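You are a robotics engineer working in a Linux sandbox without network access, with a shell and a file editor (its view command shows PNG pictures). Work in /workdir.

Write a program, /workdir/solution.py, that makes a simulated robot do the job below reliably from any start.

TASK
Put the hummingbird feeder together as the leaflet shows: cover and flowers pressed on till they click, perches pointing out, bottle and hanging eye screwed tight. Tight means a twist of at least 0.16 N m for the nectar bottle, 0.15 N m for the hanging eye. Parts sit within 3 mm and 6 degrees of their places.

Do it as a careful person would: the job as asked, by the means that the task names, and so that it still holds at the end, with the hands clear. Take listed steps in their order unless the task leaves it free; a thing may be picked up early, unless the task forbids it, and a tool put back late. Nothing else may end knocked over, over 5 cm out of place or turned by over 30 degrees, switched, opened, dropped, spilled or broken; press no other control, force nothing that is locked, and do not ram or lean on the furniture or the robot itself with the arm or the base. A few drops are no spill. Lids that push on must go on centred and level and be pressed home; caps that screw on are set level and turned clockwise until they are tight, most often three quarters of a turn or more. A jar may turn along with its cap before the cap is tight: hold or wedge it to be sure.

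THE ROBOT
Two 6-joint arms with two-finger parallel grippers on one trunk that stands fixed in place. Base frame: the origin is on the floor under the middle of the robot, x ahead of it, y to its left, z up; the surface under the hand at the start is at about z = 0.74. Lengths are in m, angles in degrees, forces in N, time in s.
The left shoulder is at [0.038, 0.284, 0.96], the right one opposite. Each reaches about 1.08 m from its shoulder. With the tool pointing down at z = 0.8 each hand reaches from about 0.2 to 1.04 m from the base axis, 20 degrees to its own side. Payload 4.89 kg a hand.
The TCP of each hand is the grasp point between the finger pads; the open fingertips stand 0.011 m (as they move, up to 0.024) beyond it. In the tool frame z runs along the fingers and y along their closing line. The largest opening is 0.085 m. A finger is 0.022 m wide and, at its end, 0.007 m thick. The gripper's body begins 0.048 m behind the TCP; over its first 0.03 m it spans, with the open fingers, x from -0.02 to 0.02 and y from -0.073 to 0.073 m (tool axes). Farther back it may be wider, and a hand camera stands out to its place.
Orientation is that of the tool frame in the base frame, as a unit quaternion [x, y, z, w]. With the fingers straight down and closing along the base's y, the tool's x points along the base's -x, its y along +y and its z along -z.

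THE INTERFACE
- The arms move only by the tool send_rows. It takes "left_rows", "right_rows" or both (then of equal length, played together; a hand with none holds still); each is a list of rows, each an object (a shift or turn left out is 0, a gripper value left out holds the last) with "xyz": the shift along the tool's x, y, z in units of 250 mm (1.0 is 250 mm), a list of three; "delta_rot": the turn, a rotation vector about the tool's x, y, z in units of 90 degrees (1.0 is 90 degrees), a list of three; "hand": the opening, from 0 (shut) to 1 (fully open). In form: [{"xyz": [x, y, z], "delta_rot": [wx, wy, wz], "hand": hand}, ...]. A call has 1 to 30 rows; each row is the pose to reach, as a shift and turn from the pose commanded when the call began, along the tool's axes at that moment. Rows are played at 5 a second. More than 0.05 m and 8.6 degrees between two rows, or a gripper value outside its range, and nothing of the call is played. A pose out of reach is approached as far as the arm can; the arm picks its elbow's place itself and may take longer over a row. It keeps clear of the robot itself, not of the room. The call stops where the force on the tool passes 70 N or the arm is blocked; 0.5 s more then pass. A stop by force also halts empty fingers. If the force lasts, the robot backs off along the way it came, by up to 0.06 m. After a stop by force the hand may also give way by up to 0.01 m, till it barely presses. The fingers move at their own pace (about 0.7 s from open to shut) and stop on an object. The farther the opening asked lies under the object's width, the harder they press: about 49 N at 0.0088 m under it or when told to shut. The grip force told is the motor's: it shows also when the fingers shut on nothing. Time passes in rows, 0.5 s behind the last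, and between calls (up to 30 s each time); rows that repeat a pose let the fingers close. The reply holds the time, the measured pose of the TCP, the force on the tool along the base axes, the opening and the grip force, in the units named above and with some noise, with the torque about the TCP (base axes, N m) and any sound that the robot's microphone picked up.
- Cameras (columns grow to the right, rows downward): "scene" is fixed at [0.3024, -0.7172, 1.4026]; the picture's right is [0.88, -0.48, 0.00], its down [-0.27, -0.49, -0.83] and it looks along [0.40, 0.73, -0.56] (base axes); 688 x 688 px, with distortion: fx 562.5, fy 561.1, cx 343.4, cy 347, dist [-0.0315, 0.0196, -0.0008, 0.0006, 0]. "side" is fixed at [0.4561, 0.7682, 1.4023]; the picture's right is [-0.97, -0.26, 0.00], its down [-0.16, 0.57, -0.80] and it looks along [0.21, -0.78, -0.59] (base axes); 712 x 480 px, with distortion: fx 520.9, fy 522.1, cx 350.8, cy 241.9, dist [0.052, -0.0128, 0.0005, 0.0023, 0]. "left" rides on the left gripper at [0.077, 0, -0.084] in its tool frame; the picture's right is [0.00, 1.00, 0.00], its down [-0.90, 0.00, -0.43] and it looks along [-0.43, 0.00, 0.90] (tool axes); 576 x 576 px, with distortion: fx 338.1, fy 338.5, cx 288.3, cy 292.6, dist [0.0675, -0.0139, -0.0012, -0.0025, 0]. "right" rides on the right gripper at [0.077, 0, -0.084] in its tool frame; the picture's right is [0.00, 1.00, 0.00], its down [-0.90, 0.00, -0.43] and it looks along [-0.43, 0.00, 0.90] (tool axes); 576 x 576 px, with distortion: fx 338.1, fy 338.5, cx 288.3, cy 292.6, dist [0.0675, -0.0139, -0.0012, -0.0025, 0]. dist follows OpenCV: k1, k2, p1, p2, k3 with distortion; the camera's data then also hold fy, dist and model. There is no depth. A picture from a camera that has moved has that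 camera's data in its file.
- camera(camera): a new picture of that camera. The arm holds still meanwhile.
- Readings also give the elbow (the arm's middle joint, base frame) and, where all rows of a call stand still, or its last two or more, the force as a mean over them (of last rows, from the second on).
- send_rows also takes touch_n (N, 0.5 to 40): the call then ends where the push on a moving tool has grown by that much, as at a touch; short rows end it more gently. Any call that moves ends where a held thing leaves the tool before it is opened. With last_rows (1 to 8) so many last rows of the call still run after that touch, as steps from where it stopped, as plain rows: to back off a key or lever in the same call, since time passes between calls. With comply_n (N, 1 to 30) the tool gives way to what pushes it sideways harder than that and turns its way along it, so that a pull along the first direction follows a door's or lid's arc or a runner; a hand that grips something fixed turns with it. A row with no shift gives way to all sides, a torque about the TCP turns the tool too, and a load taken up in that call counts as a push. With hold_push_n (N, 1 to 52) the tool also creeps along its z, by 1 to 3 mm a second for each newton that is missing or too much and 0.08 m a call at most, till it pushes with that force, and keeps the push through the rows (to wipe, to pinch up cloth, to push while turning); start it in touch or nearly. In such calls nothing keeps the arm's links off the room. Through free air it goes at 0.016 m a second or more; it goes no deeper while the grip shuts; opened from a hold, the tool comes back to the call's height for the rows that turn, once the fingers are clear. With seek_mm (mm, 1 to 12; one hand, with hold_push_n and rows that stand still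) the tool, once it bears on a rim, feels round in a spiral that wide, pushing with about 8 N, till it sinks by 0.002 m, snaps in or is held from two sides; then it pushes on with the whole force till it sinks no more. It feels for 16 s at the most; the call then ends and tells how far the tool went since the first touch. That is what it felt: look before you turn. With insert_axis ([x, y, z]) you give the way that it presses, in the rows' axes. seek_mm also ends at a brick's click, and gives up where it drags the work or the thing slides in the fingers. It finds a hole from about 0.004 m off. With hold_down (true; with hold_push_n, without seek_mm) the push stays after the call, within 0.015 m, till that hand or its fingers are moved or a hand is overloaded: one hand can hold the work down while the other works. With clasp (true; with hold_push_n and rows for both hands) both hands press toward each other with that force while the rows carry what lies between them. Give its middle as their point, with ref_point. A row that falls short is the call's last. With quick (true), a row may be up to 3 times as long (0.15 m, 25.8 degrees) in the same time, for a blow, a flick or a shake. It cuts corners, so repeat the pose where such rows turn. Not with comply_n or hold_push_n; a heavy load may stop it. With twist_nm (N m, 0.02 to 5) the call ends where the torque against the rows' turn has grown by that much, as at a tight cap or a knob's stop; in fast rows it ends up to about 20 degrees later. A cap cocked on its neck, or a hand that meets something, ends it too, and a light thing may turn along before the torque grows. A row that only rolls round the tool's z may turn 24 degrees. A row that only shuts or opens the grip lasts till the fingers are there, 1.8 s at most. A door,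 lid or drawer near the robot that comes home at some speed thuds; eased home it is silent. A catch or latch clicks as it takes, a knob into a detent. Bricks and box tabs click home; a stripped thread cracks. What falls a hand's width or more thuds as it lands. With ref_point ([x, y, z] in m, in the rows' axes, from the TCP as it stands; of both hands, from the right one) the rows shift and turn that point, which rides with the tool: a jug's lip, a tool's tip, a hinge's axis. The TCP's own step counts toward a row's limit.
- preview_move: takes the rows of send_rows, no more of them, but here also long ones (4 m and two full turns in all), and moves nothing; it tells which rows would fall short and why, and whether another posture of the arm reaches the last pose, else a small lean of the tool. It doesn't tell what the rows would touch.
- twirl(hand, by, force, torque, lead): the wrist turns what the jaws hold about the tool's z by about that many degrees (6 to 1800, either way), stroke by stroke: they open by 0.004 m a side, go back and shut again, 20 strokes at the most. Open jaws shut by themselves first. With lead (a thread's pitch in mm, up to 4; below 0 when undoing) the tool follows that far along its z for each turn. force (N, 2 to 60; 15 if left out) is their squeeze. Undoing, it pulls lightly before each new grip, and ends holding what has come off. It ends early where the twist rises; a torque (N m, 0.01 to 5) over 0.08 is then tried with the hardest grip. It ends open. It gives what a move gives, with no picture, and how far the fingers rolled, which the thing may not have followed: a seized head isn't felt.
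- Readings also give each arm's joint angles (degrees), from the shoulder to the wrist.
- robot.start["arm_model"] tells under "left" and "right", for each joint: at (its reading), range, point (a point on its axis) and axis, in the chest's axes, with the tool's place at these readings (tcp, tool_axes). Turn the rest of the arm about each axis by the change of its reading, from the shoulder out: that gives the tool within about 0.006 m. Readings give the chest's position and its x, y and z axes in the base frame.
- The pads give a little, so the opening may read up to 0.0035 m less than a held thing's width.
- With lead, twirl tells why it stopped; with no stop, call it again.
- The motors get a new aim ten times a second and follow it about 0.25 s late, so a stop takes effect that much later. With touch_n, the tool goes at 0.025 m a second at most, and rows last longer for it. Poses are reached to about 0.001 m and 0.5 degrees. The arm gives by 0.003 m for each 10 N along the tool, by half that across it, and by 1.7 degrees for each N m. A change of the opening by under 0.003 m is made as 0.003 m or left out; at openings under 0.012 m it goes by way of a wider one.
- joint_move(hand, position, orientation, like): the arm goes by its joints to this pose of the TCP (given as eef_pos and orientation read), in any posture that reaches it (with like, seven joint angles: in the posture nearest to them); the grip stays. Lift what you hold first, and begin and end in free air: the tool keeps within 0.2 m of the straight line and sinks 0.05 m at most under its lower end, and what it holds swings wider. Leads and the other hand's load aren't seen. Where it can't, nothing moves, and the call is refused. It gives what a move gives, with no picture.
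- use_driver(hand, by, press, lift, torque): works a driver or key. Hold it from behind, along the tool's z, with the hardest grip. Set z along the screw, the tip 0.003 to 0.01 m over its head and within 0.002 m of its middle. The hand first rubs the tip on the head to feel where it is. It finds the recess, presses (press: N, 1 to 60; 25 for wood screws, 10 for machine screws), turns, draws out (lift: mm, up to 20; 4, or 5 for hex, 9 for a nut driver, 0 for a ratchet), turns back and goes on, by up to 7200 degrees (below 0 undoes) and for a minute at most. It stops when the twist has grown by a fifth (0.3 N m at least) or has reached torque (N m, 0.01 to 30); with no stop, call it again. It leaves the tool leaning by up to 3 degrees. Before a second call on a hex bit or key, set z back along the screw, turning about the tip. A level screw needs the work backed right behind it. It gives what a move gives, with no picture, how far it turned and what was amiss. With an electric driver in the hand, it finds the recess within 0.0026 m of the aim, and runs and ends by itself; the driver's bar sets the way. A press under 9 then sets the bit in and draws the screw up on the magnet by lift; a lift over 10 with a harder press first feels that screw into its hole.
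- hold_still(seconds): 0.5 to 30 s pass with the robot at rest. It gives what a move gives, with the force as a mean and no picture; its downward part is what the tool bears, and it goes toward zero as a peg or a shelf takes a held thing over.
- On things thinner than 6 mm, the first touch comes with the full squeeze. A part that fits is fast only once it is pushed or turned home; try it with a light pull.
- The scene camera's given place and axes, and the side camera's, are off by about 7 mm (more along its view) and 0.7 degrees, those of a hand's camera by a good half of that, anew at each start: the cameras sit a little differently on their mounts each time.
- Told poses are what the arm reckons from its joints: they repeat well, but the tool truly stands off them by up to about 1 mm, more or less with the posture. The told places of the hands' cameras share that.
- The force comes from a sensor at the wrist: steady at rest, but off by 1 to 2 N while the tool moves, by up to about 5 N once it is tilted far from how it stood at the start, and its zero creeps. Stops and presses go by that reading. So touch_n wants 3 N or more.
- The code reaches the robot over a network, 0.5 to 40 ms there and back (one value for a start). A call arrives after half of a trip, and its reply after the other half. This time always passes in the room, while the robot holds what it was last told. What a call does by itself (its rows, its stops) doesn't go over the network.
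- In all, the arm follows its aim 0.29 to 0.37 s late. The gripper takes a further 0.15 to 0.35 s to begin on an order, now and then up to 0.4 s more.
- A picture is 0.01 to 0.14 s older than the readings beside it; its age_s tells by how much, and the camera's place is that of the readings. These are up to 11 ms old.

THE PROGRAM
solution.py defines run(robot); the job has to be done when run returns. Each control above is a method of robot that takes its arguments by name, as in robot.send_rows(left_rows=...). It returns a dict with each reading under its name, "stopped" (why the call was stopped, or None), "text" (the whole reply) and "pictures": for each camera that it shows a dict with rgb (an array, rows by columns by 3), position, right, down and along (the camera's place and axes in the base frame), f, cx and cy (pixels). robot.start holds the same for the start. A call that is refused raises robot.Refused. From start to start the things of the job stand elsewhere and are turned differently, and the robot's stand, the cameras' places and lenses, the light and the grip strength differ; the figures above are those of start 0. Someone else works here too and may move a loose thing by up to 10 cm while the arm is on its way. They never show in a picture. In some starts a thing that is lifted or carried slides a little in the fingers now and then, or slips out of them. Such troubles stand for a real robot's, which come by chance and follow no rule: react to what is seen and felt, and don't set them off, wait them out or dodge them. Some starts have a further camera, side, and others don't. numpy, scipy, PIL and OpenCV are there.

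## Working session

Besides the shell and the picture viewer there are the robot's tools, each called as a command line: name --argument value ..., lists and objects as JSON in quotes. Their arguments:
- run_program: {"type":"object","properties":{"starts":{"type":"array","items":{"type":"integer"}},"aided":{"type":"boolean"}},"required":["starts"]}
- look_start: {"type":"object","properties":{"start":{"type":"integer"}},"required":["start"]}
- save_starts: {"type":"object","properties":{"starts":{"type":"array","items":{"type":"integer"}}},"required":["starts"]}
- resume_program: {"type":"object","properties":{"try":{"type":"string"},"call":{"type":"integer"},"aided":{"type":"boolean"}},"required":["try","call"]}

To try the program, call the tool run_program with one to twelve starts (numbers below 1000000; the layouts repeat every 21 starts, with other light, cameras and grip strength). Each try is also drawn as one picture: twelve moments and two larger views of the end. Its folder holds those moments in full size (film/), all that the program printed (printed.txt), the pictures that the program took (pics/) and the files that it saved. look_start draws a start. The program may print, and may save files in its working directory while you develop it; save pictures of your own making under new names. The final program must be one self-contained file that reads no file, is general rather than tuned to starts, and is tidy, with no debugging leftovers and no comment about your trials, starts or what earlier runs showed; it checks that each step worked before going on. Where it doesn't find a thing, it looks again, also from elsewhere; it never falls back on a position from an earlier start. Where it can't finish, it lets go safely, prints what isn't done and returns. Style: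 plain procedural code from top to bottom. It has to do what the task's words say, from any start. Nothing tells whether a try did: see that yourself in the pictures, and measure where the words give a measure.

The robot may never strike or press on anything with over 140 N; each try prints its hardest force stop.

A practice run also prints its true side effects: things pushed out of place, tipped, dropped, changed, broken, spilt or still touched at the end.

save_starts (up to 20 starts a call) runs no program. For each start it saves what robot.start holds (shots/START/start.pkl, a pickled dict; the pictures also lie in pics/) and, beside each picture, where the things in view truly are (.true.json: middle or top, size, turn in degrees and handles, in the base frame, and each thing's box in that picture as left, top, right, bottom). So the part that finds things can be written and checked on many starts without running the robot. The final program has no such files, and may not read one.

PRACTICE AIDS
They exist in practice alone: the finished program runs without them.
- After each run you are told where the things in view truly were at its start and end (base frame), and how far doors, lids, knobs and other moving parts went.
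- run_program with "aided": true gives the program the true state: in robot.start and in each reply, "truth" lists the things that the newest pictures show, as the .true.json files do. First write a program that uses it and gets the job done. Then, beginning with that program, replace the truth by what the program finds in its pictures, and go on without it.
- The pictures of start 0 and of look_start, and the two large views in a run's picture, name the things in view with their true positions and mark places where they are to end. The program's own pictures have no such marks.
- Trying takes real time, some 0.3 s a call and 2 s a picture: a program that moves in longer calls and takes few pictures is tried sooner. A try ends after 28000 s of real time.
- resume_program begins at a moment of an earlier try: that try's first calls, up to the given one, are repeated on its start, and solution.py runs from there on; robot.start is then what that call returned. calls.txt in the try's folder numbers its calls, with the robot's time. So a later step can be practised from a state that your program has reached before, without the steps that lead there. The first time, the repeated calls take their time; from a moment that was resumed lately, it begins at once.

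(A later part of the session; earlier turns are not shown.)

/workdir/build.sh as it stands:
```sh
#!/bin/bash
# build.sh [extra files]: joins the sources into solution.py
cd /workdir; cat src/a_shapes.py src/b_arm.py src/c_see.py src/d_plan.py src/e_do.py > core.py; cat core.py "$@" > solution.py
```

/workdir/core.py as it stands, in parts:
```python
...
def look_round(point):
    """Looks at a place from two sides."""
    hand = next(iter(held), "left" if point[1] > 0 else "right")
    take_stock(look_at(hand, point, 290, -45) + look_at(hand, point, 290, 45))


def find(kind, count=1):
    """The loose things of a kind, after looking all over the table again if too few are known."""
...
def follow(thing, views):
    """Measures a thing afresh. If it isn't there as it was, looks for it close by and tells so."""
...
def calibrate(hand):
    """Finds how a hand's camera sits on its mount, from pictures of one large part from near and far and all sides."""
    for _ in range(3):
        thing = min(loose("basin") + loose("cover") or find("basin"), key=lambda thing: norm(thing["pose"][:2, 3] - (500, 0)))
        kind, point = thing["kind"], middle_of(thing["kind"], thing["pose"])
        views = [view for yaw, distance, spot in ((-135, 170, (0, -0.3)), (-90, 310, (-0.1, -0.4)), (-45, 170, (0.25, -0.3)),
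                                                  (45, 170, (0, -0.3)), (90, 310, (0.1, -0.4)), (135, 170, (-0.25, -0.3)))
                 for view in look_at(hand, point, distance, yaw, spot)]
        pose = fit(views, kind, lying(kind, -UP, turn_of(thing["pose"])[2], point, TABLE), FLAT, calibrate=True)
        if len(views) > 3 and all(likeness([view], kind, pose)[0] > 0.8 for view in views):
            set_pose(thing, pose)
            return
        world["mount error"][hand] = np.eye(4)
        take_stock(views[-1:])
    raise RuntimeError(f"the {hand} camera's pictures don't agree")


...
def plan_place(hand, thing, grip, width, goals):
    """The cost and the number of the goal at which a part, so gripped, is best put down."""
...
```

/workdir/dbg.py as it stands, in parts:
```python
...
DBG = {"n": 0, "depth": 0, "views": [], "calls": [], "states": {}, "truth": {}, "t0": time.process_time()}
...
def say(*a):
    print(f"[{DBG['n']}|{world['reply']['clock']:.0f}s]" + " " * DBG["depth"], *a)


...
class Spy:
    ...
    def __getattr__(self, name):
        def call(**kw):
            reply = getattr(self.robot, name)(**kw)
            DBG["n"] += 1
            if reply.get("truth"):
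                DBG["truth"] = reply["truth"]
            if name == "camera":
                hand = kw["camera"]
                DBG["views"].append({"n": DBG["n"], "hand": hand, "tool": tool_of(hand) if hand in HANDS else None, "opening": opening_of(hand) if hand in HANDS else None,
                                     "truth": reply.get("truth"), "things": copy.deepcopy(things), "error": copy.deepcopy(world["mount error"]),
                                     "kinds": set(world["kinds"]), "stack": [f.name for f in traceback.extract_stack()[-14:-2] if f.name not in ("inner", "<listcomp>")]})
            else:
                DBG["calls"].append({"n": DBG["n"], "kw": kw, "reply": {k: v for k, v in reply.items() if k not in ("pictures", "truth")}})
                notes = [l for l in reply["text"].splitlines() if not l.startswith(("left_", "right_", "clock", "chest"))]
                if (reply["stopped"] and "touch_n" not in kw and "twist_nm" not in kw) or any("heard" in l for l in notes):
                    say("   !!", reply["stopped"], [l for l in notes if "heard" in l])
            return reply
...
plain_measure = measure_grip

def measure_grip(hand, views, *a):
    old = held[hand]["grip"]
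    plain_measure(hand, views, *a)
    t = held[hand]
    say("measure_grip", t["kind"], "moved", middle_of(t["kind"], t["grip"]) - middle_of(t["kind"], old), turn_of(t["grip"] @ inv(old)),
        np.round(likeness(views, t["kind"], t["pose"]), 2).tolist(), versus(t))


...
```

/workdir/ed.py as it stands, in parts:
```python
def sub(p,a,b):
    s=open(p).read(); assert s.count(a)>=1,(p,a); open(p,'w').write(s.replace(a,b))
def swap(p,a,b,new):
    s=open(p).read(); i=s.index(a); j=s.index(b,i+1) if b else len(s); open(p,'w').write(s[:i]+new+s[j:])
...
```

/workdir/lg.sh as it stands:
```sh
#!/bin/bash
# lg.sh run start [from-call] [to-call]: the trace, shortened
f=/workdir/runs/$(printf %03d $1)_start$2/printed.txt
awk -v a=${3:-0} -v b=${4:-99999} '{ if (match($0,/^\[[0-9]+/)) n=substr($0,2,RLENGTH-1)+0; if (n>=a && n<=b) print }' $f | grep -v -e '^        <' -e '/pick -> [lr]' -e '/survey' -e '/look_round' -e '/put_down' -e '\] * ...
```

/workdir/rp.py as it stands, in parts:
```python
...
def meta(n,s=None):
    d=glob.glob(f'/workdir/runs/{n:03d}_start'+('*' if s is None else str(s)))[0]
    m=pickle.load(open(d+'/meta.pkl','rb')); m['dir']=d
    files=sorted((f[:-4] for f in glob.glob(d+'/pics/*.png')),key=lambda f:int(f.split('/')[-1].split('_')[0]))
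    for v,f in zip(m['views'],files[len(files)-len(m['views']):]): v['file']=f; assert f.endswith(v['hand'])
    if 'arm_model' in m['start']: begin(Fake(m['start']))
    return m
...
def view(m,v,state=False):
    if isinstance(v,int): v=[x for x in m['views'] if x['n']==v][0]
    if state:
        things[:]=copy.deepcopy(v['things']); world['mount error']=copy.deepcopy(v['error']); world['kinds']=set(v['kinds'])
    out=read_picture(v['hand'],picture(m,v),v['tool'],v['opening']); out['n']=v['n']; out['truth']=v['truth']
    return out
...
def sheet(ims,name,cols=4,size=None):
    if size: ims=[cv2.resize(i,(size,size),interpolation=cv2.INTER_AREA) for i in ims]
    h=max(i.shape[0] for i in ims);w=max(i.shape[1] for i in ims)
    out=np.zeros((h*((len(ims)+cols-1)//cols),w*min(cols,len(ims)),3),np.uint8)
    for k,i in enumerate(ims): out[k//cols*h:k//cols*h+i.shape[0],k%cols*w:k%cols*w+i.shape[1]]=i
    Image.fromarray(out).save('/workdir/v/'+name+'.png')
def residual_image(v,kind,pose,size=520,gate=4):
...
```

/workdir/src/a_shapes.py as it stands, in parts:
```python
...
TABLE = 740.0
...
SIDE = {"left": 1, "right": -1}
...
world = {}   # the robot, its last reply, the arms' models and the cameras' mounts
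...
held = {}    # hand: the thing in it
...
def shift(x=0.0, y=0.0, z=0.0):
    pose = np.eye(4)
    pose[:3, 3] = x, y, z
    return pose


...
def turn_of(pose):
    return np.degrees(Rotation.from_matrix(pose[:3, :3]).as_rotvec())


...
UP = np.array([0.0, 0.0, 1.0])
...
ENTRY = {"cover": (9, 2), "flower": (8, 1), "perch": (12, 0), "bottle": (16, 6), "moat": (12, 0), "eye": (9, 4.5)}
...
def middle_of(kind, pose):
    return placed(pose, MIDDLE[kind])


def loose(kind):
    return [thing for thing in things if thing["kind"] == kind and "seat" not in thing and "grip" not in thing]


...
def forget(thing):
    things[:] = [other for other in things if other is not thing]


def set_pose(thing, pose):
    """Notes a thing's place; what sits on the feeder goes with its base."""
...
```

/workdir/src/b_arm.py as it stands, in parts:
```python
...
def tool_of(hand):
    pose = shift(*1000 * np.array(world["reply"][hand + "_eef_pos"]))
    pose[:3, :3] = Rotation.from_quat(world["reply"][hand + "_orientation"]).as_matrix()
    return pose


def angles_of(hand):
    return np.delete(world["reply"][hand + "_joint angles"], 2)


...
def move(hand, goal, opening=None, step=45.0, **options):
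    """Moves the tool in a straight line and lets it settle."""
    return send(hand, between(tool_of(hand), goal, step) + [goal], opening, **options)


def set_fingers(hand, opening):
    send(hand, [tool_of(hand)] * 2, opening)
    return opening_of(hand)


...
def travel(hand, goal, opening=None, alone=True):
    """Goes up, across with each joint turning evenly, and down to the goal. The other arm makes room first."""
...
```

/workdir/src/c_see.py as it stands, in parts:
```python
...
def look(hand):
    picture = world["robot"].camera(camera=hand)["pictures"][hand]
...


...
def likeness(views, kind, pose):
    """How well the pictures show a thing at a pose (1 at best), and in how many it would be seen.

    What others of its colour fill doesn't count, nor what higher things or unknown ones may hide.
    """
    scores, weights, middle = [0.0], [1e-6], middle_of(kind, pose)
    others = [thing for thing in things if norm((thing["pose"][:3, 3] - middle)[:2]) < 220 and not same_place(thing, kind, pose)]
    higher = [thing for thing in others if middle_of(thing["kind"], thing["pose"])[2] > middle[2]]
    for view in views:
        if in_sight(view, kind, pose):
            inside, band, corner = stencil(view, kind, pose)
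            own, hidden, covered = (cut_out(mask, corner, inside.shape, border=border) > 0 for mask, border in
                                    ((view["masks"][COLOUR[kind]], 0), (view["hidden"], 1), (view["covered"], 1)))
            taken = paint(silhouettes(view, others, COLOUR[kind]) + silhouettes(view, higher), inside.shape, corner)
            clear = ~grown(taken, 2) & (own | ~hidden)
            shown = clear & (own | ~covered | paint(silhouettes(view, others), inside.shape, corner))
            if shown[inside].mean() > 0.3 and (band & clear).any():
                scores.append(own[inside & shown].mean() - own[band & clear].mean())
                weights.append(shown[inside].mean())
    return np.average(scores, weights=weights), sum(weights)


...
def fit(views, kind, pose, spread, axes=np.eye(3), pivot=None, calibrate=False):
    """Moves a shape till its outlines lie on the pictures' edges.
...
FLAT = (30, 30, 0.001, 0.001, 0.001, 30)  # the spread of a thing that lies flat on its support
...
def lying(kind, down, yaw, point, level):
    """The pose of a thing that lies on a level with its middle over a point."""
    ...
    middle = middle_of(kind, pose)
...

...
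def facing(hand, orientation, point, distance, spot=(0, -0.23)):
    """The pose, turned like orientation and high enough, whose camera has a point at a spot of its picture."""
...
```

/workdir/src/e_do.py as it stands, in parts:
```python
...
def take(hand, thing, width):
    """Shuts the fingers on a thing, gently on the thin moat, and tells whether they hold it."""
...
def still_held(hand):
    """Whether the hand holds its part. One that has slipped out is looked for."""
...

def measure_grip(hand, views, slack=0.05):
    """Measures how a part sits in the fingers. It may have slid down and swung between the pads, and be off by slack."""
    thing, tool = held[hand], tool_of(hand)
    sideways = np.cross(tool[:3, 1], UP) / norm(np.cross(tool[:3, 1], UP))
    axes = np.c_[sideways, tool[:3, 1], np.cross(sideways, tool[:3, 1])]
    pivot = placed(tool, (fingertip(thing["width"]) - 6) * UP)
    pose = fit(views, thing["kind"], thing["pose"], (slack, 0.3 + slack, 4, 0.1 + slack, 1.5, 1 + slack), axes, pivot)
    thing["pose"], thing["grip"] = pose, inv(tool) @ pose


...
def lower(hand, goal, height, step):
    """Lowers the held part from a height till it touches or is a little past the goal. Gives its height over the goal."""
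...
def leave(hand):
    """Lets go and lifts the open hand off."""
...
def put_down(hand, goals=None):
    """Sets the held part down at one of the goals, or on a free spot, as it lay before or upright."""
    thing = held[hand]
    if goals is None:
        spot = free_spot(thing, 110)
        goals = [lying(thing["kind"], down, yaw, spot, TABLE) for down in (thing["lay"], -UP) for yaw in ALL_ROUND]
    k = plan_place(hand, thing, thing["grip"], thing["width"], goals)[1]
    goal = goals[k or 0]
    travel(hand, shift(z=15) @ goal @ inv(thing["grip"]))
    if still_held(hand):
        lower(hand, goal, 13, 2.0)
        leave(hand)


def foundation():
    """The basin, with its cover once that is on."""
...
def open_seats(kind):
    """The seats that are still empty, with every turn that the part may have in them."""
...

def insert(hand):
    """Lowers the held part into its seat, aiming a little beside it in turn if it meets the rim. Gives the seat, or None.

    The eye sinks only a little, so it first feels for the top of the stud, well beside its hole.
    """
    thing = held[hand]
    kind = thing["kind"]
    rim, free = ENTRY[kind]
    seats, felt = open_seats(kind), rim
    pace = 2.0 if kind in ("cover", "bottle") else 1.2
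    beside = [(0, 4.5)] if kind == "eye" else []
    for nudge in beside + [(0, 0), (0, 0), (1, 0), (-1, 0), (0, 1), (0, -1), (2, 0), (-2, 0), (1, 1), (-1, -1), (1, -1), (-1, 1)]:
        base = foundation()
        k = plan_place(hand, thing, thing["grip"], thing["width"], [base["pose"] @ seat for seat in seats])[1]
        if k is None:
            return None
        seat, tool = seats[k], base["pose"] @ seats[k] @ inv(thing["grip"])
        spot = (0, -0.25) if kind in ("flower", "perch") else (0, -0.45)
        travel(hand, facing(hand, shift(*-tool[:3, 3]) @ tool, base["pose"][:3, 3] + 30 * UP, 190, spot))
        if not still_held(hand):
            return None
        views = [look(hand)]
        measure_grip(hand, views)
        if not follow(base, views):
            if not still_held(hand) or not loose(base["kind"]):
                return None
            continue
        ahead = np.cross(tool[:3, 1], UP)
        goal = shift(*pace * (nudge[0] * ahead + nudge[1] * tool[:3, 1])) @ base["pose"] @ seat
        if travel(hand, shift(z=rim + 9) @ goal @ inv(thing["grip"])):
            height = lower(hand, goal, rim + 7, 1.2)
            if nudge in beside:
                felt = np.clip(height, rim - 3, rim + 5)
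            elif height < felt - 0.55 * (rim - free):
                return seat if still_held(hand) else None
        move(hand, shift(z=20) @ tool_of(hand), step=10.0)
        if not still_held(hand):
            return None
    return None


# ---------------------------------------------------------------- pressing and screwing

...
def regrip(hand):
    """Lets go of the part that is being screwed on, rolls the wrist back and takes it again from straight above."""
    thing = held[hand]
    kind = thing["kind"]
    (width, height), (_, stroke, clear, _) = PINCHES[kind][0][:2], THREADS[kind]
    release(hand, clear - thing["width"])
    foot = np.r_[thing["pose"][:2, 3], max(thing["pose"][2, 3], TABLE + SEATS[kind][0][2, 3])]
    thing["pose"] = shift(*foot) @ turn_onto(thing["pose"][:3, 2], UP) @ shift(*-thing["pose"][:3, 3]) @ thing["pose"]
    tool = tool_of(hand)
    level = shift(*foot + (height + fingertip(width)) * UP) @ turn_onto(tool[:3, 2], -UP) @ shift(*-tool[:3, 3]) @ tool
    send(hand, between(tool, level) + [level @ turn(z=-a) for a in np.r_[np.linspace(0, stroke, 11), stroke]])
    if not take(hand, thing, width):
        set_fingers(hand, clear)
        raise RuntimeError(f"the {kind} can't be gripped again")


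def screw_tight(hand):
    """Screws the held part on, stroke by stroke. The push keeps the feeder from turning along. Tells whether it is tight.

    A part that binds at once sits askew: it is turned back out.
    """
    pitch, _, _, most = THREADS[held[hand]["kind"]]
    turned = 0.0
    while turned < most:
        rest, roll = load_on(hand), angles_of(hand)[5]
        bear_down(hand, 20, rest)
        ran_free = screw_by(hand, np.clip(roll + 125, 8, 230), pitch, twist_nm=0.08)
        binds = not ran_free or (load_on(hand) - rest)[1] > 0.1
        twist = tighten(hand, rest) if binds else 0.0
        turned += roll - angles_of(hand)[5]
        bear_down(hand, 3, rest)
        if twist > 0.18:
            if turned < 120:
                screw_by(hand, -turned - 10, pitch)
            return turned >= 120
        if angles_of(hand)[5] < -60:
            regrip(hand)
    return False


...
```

View /workdir/v/a1.png

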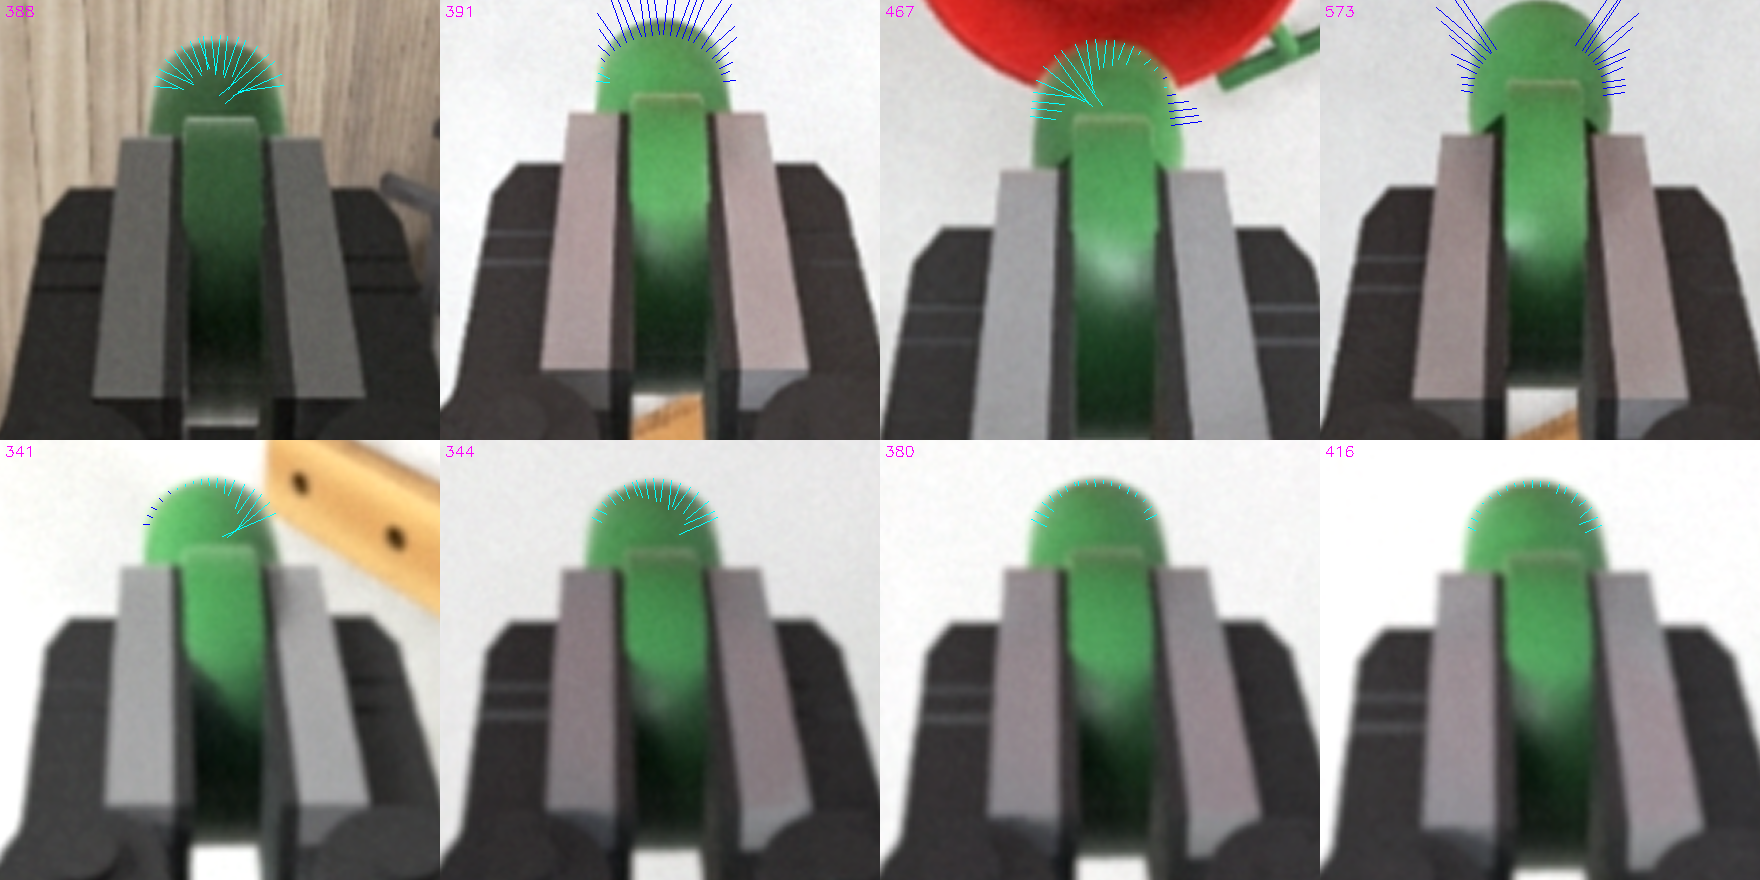

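View /workdir/v/a.png

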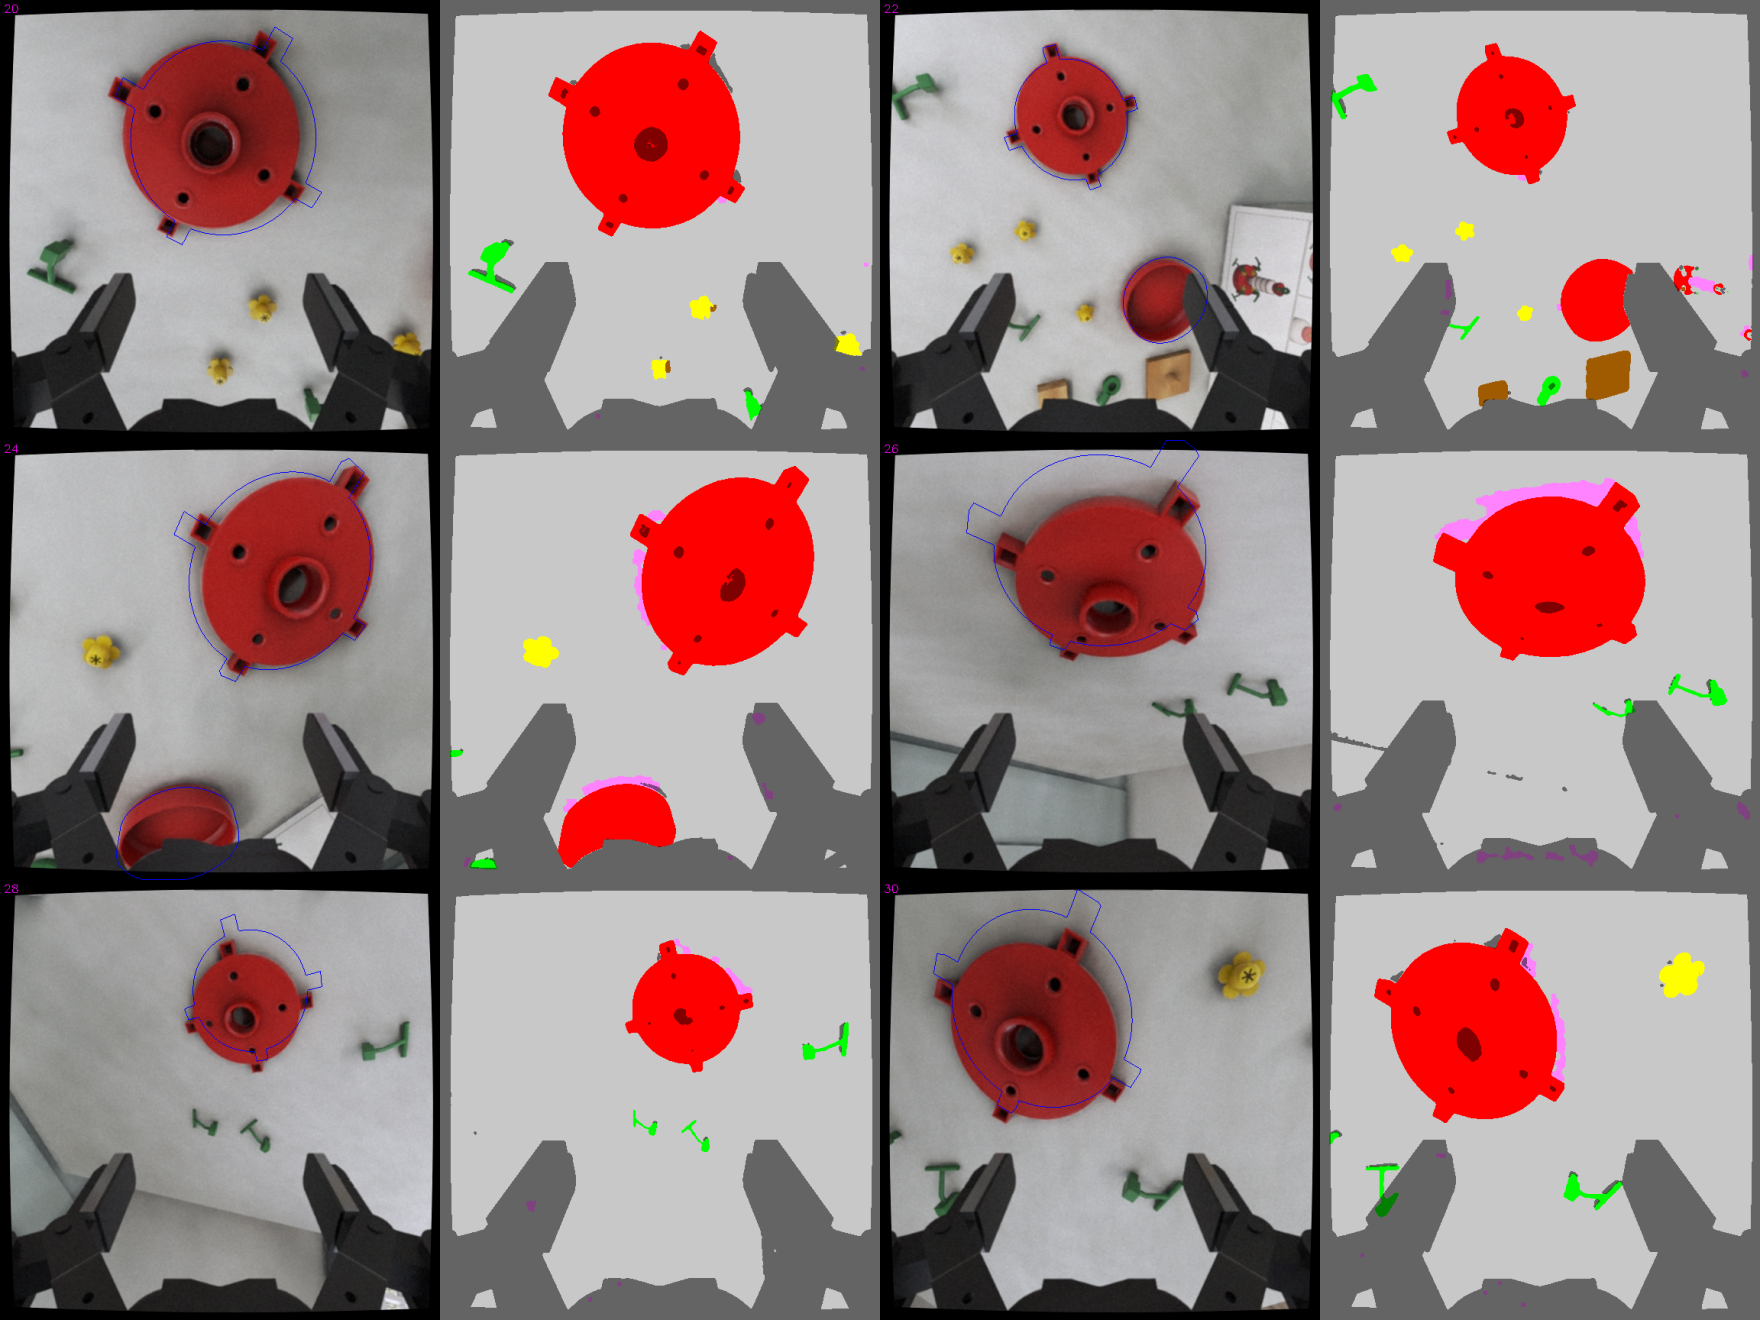

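```bash
cd /workdir; cat > q.py <<'E'
from rp import *
np.set_printoptions(precision=2,suppress=True)
m=meta(26,3)
print([v['n'] for v in m['views']])
for cs in ([20,22,24,26,28,30],[33,35,37,39,41,43]):
    vs=[view(m,c,True) for c in cs]
    print([(t['kind'],middle_of(t['kind'],t['pose'])) for t in things])
    thing=min(loose("basin") + loose("cover"), key=lambda thing: norm(thing["pose"][:2, 3] - (500, 0)))
    kind, point = thing["kind"], middle_of(thing["kind"], thing["pose"])
    pose=lying(kind, -UP, turn_of(thing["pose"])[2], point, TABLE)
    for k in range(3):
        pose = fit(vs, kind, pose, FLAT, calibrate=True)
        print(kind,middle_of(kind,pose),world['mount error']['right'][:3,3],turn_of(world['mount error']['right']),[np.round(likeness([v],kind,pose),2).tolist() for v in vs])
E
python q.py
```

```text
[3, 5, 7, 9, 12, 14, 16, 18, 20, 22, 24, 26, 28, 30, 33, 35, 37, 39, 41, 43, 46, 48, 50, 52, 54, 56]
[('basin', array([919.2 , -14.17, 754.  ])), ('cover', array([805.16, 221.06, 754.  ])), ('moat', array([ 893.69, -324.56,  748.2 ]))]
cover [806.16 232.74 754.  ] [  0.04  -4.04 -11.59] [-0.11  0.28 -0.13] [[0.93, 1.0], [0.95, 1.0], [0.91, 1.0], [0.73, 1.0], [0.96, 1.0], [0.89, 1.0]]
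cover [806.16 232.74 754.  ] [  0.03  -4.05 -11.6 ] [-0.11  0.29 -0.13] [[0.93, 1.0], [0.95, 1.0], [0.91, 1.0], [0.73, 1.0], [0.96, 1.0], [0.89, 1.0]]
cover [806.16 232.74 754.  ] [  0.03  -4.05 -11.6 ] [-0.11  0.29 -0.13] [[0.93, 1.0], [0.95, 1.0], [0.91, 1.0], [0.73, 1.0], [0.96, 1.0], [0.89, 1.0]]
[('basin', array([919.2 , -14.17, 754.  ])), ('moat', array([ 893.69, -324.56,  748.2 ])), ('cover', array([800.84, 233.3 , 754.  ])), ('perch', array([649.15, 257.76, 754.  ])), ('perch', array([772.86, 424.42, 754.  ])), ('flower', array([736.63, 114.3 , 751.33]))]
cover [806.13 232.62 754.  ] [  0.19  -3.97 -11.52] [-0.09  0.27 -0.2 ] [[0.94, 1.0], [0.96, 1.0], [0.91, 1.0], [0.75, 1.0], [0.93, 1.0], [0.91, 1.0]]
cover [806.13 232.62 754.  ] [  0.19  -3.98 -11.53] [-0.09  0.27 -0.21] [[0.93, 1.0], [0.96, 1.0], [0.91, 1.0], [0.75, 1.0], [0.93, 1.0], [0.91, 1.0]]
cover [806.13 232.62 754.  ] [  0.19  -3.98 -11.53] [-0.09  0.27 -0.21] [[0.93, 1.0], [0.96, 1.0], [0.91, 1.0], [0.75, 1.0], [0.93, 1.0], [0.91, 1.0]]
```

```bash
cd /workdir; cat >> q.py <<'E'
set_pose(thing,pose)
sheet([residual_image(v,kind,pose,560,6) for v in vs],'a',3)
E
python q.py >/dev/null
```

```text
(no output)
```

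View /workdir/v/a.png

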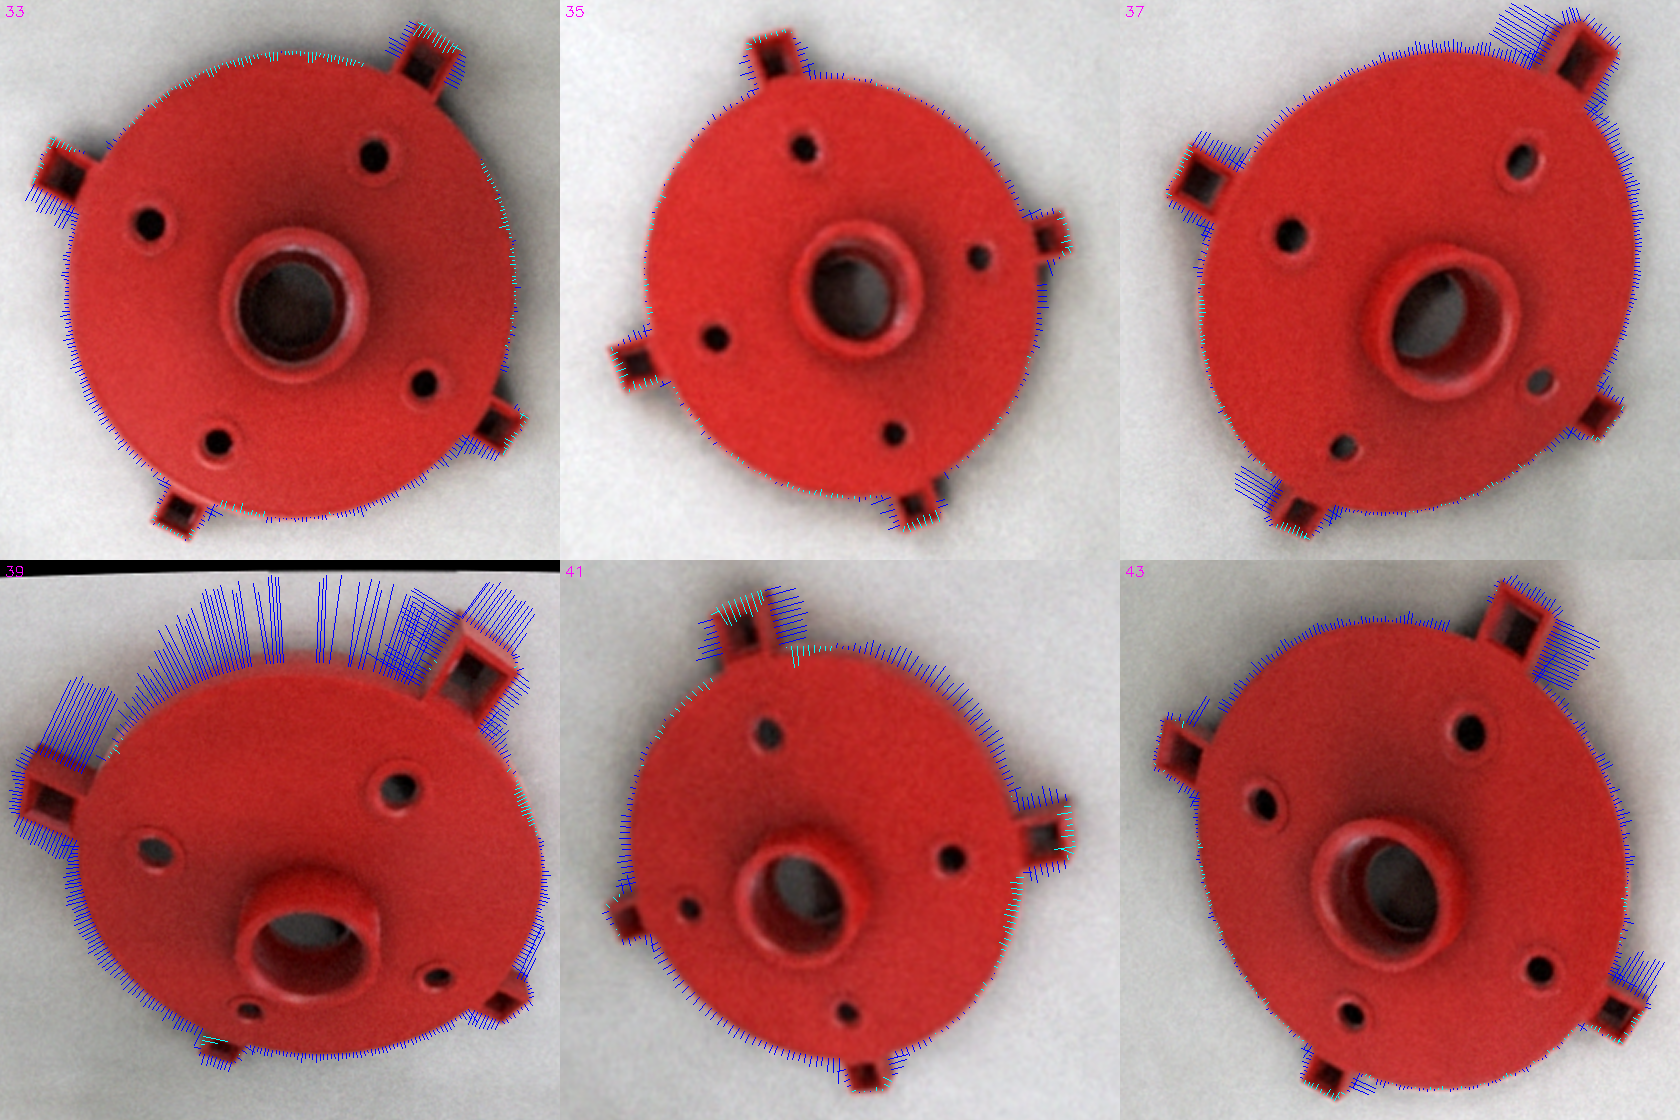

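```bash
cd /workdir; cp -r src src_bak2; cat ed.py; cat > q.py <<'E'
from ed import *
sub(C,"if shown[inside].mean() > 0.3 and","if shown[inside].mean() > (0.15 if kind == \"base\" else 0.3) and")
sub(D,'''        thing = min(loose("basin") + loose("cover") or find("basin"), key=lambda thing: norm(thing["pose"][:2, 3] - (500, 0)))
''','''        thing = min(loose("basin") + loose("cover") or find("basin"),
                    key=lambda thing: norm(thing["pose"][:2, 3] - (500, 100 * SIDE[hand])) - 100 * (thing["kind"] == "basin"))
''')
sub(D,'''        if len(views) > 3 and all(likeness([view], kind, pose)[0] > 0.8 for view in views):
''','''        scores = [likeness([view], kind, pose)[0] for view in views]
        if len(scores) > 3 and np.median(scores) > 0.85 and min(scores) > 0.6:
''')
sub(E,'''def measure_grip(hand, views, slack=0.05):
    """Measures how a part sits in the fingers. It may have slid down and swung between the pads, and be off by slack."""''',
'''def measure_grip(hand, views, slack=0.05, slide=4.0):
    """Measures how a part sits in the fingers. It may be off by slack, and have slid down and swung between the pads."""''')
sub(E,"(slack, 0.3 + slack, 4, 0.1 + slack, 1.5, 1 + slack)","(slack, 0.3 + slack, slide, 0.1 + slack, 1.5, 1 + slack)")
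sub(E,'''        lower(hand, goal, 13, 2.0)
        leave(hand)
''','''        lower(hand, goal, 13, 2.0)
        leave(hand)
        thing["pose"] = goal
''')
swap(E,'def insert(hand):','# ---------------------------------------------------------------- pressing and screwing','''def insert(hand):
    """Lowers the held part into its seat, aiming a little beside it in turn if it meets the rim. Gives the seat, or None.

    The camera sees the eye only edge-on and can't tell how far it hangs out of the fingers. That is
    felt first, on the top of the stud and well beside the hole.
    """
    thing = held[hand]
    kind = thing["kind"]
    rim, free = ENTRY[kind]
    seats, slide = open_seats(kind), 4.0
    pace = 2.0 if kind in ("cover", "bottle") else 1.2
    beside = [(0, 3.7)] if kind == "eye" else []
    nudges = beside + [(0, 0), (0, 0), (1, 0), (-1, 0), (0, 1), (0, -1), (2, 0), (-2, 0), (1, 1), (-1, -1), (1, -1), (-1, 1)]
    for _ in range(len(nudges)):
        base = foundation()
        k = plan_place(hand, thing, thing["grip"], thing["width"], [base["pose"] @ seat for seat in seats])[1]
        if k is None:
            return None
        seat, tool = seats[k], base["pose"] @ seats[k] @ inv(thing["grip"])
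        spot = (0, -0.25) if kind in ("flower", "perch") else (0, -0.45)
        travel(hand, facing(hand, shift(*-tool[:3, 3]) @ tool, base["pose"][:3, 3] + 30 * UP, 170 + 0.9 * seat[2, 3], spot))
        if not still_held(hand):
            return None
        views = [look(hand)]
        measure_grip(hand, views, slide=slide)
        if not follow(base, views):
            if not still_held(hand) or not loose(base["kind"]):
                return None
            continue
        nudge = nudges.pop(0)
        goal = shift(*pace * (nudge[0] * np.cross(tool[:3, 1], UP) + nudge[1] * tool[:3, 1])) @ base["pose"] @ seat
        if travel(hand, shift(z=rim + 9) @ goal @ inv(thing["grip"])):
            height = lower(hand, goal, rim + 7, 1.2)
            if nudge in beside or beside and height > rim + 1:
                thing["grip"] = inv(tool_of(hand)) @ shift(z=np.clip(rim - height, -9, 6)) @ thing["pose"]
                slide = 0.05
            elif height < rim - 0.55 * (rim - free):
                return seat if still_held(hand) else None
        move(hand, shift(z=20) @ tool_of(hand), step=10.0)
        if not still_held(hand):
            return None
    return None


''')
sub(E,'''    """Lets go of the part that is being screwed on, rolls the wrist back and takes it again from straight above."""''',
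'''    """Lets go of the part that is being screwed on, rolls the wrist back and takes it again from straight above.

    Tells whether it was still there. If not, it is looked for.
    """''')
sub(E,'''    if not take(hand, thing, width):
        set_fingers(hand, clear)
        raise RuntimeError(f"the {kind} can't be gripped again")
''','''    if take(hand, thing, width):
        return True
    set_fingers(hand, clear)
    forget(thing)
    look_round(np.r_[foot[:2], TABLE])
    return False
''')
sub(E,'''        if angles_of(hand)[5] < -60:
            regrip(hand)
    return False''','''        if angles_of(hand)[5] < -60 and not regrip(hand):
            break
    return False''')
s=open('dbg.py').read()
s=s.replace('''    print(f"[{DBG['n']}|{world['reply']['clock']:.0f}s]" + " " * DBG["depth"], *a)''','''    print(f"[{DBG['n']}|{world['reply']['clock']:.0f}s]" + " " * DBG["depth"], *a, file=DBG.setdefault("log", None) or DBG.__setitem__("log", open("trace.txt", "w")) or DBG["log"], flush=True)''')
s=s.replace('''            reply = getattr(self.robot, name)(**kw)
''','''            if DBG["n"] > 900:
                raise KeyError("too many calls")
            reply = getattr(self.robot, name)(**kw)
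''')
s=s.replace("def measure_grip(hand, views, *a):","def measure_grip(hand, views, *a, **k):").replace("plain_measure(hand, views, *a)","plain_measure(hand, views, *a, **k)")
open('dbg.py','w').write(s)
s=open('lg.sh').read().replace('printed.txt','trace.txt; [ -f $f ] || f=$(dirname $f)/printed.txt'); open('lg.sh','w').write(s)
E
python q.py; ./build.sh dbg.py; python -c "import core"; cat runs/026_start1/calls.txt | sed -n 320,345p | tr '\n' ';'
```

```text
def sub(p,a,b):
    s=open(p).read(); assert s.count(a)>=1,(p,a); open(p,'w').write(s.replace(a,b))
def swap(p,a,b,new):
    s=open(p).read(); i=s.index(a); j=s.index(b,i+1) if b else len(s); open(p,'w').write(s[:i]+new+s[j:])
A,B,C,D,E=['/workdir/src/'+n+'.py' for n in ('a_shapes','b_arm','c_see','d_plan','e_do')]
320 686.2 s send_rows;321 688.8 s send_rows;322 688.8 s camera;323 694.0 s send_rows;324 694.0 s camera;325 700.3 s send_rows;326 700.4 s camera;327 702.1 s send_rows;328 704.8 s send_rows;329 706.5 s send_rows;330 708.0 s send_rows;331 712.9 s send_rows;332 716.5 s send_rows;333 717.5 s send_rows;334 717.6 s camera;335 717.7 s camera;336 718.9 s send_rows;337 721.6 s send_rows;338 723.1 s send_rows;339 724.6 s send_rows;340 726.3 s send_rows;341 726.3 s camera;342 730.2 s send_rows;343 732.9 s send_rows;344 732.9 s camera;345 734.8 s send_rows;
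```

```bash
cd /workdir; cat > q.py <<'E'
from ed import *
sub(E,'''    set_fingers(hand, clear)
    forget(thing)
''','''    set_fingers(hand, clear)
    move(hand, shift(z=70) @ tool_of(hand))
    forget(thing)
''')
E
python q.py; ./build.sh dbg.py; python -c "import solution"
```

```text
(no output)
```

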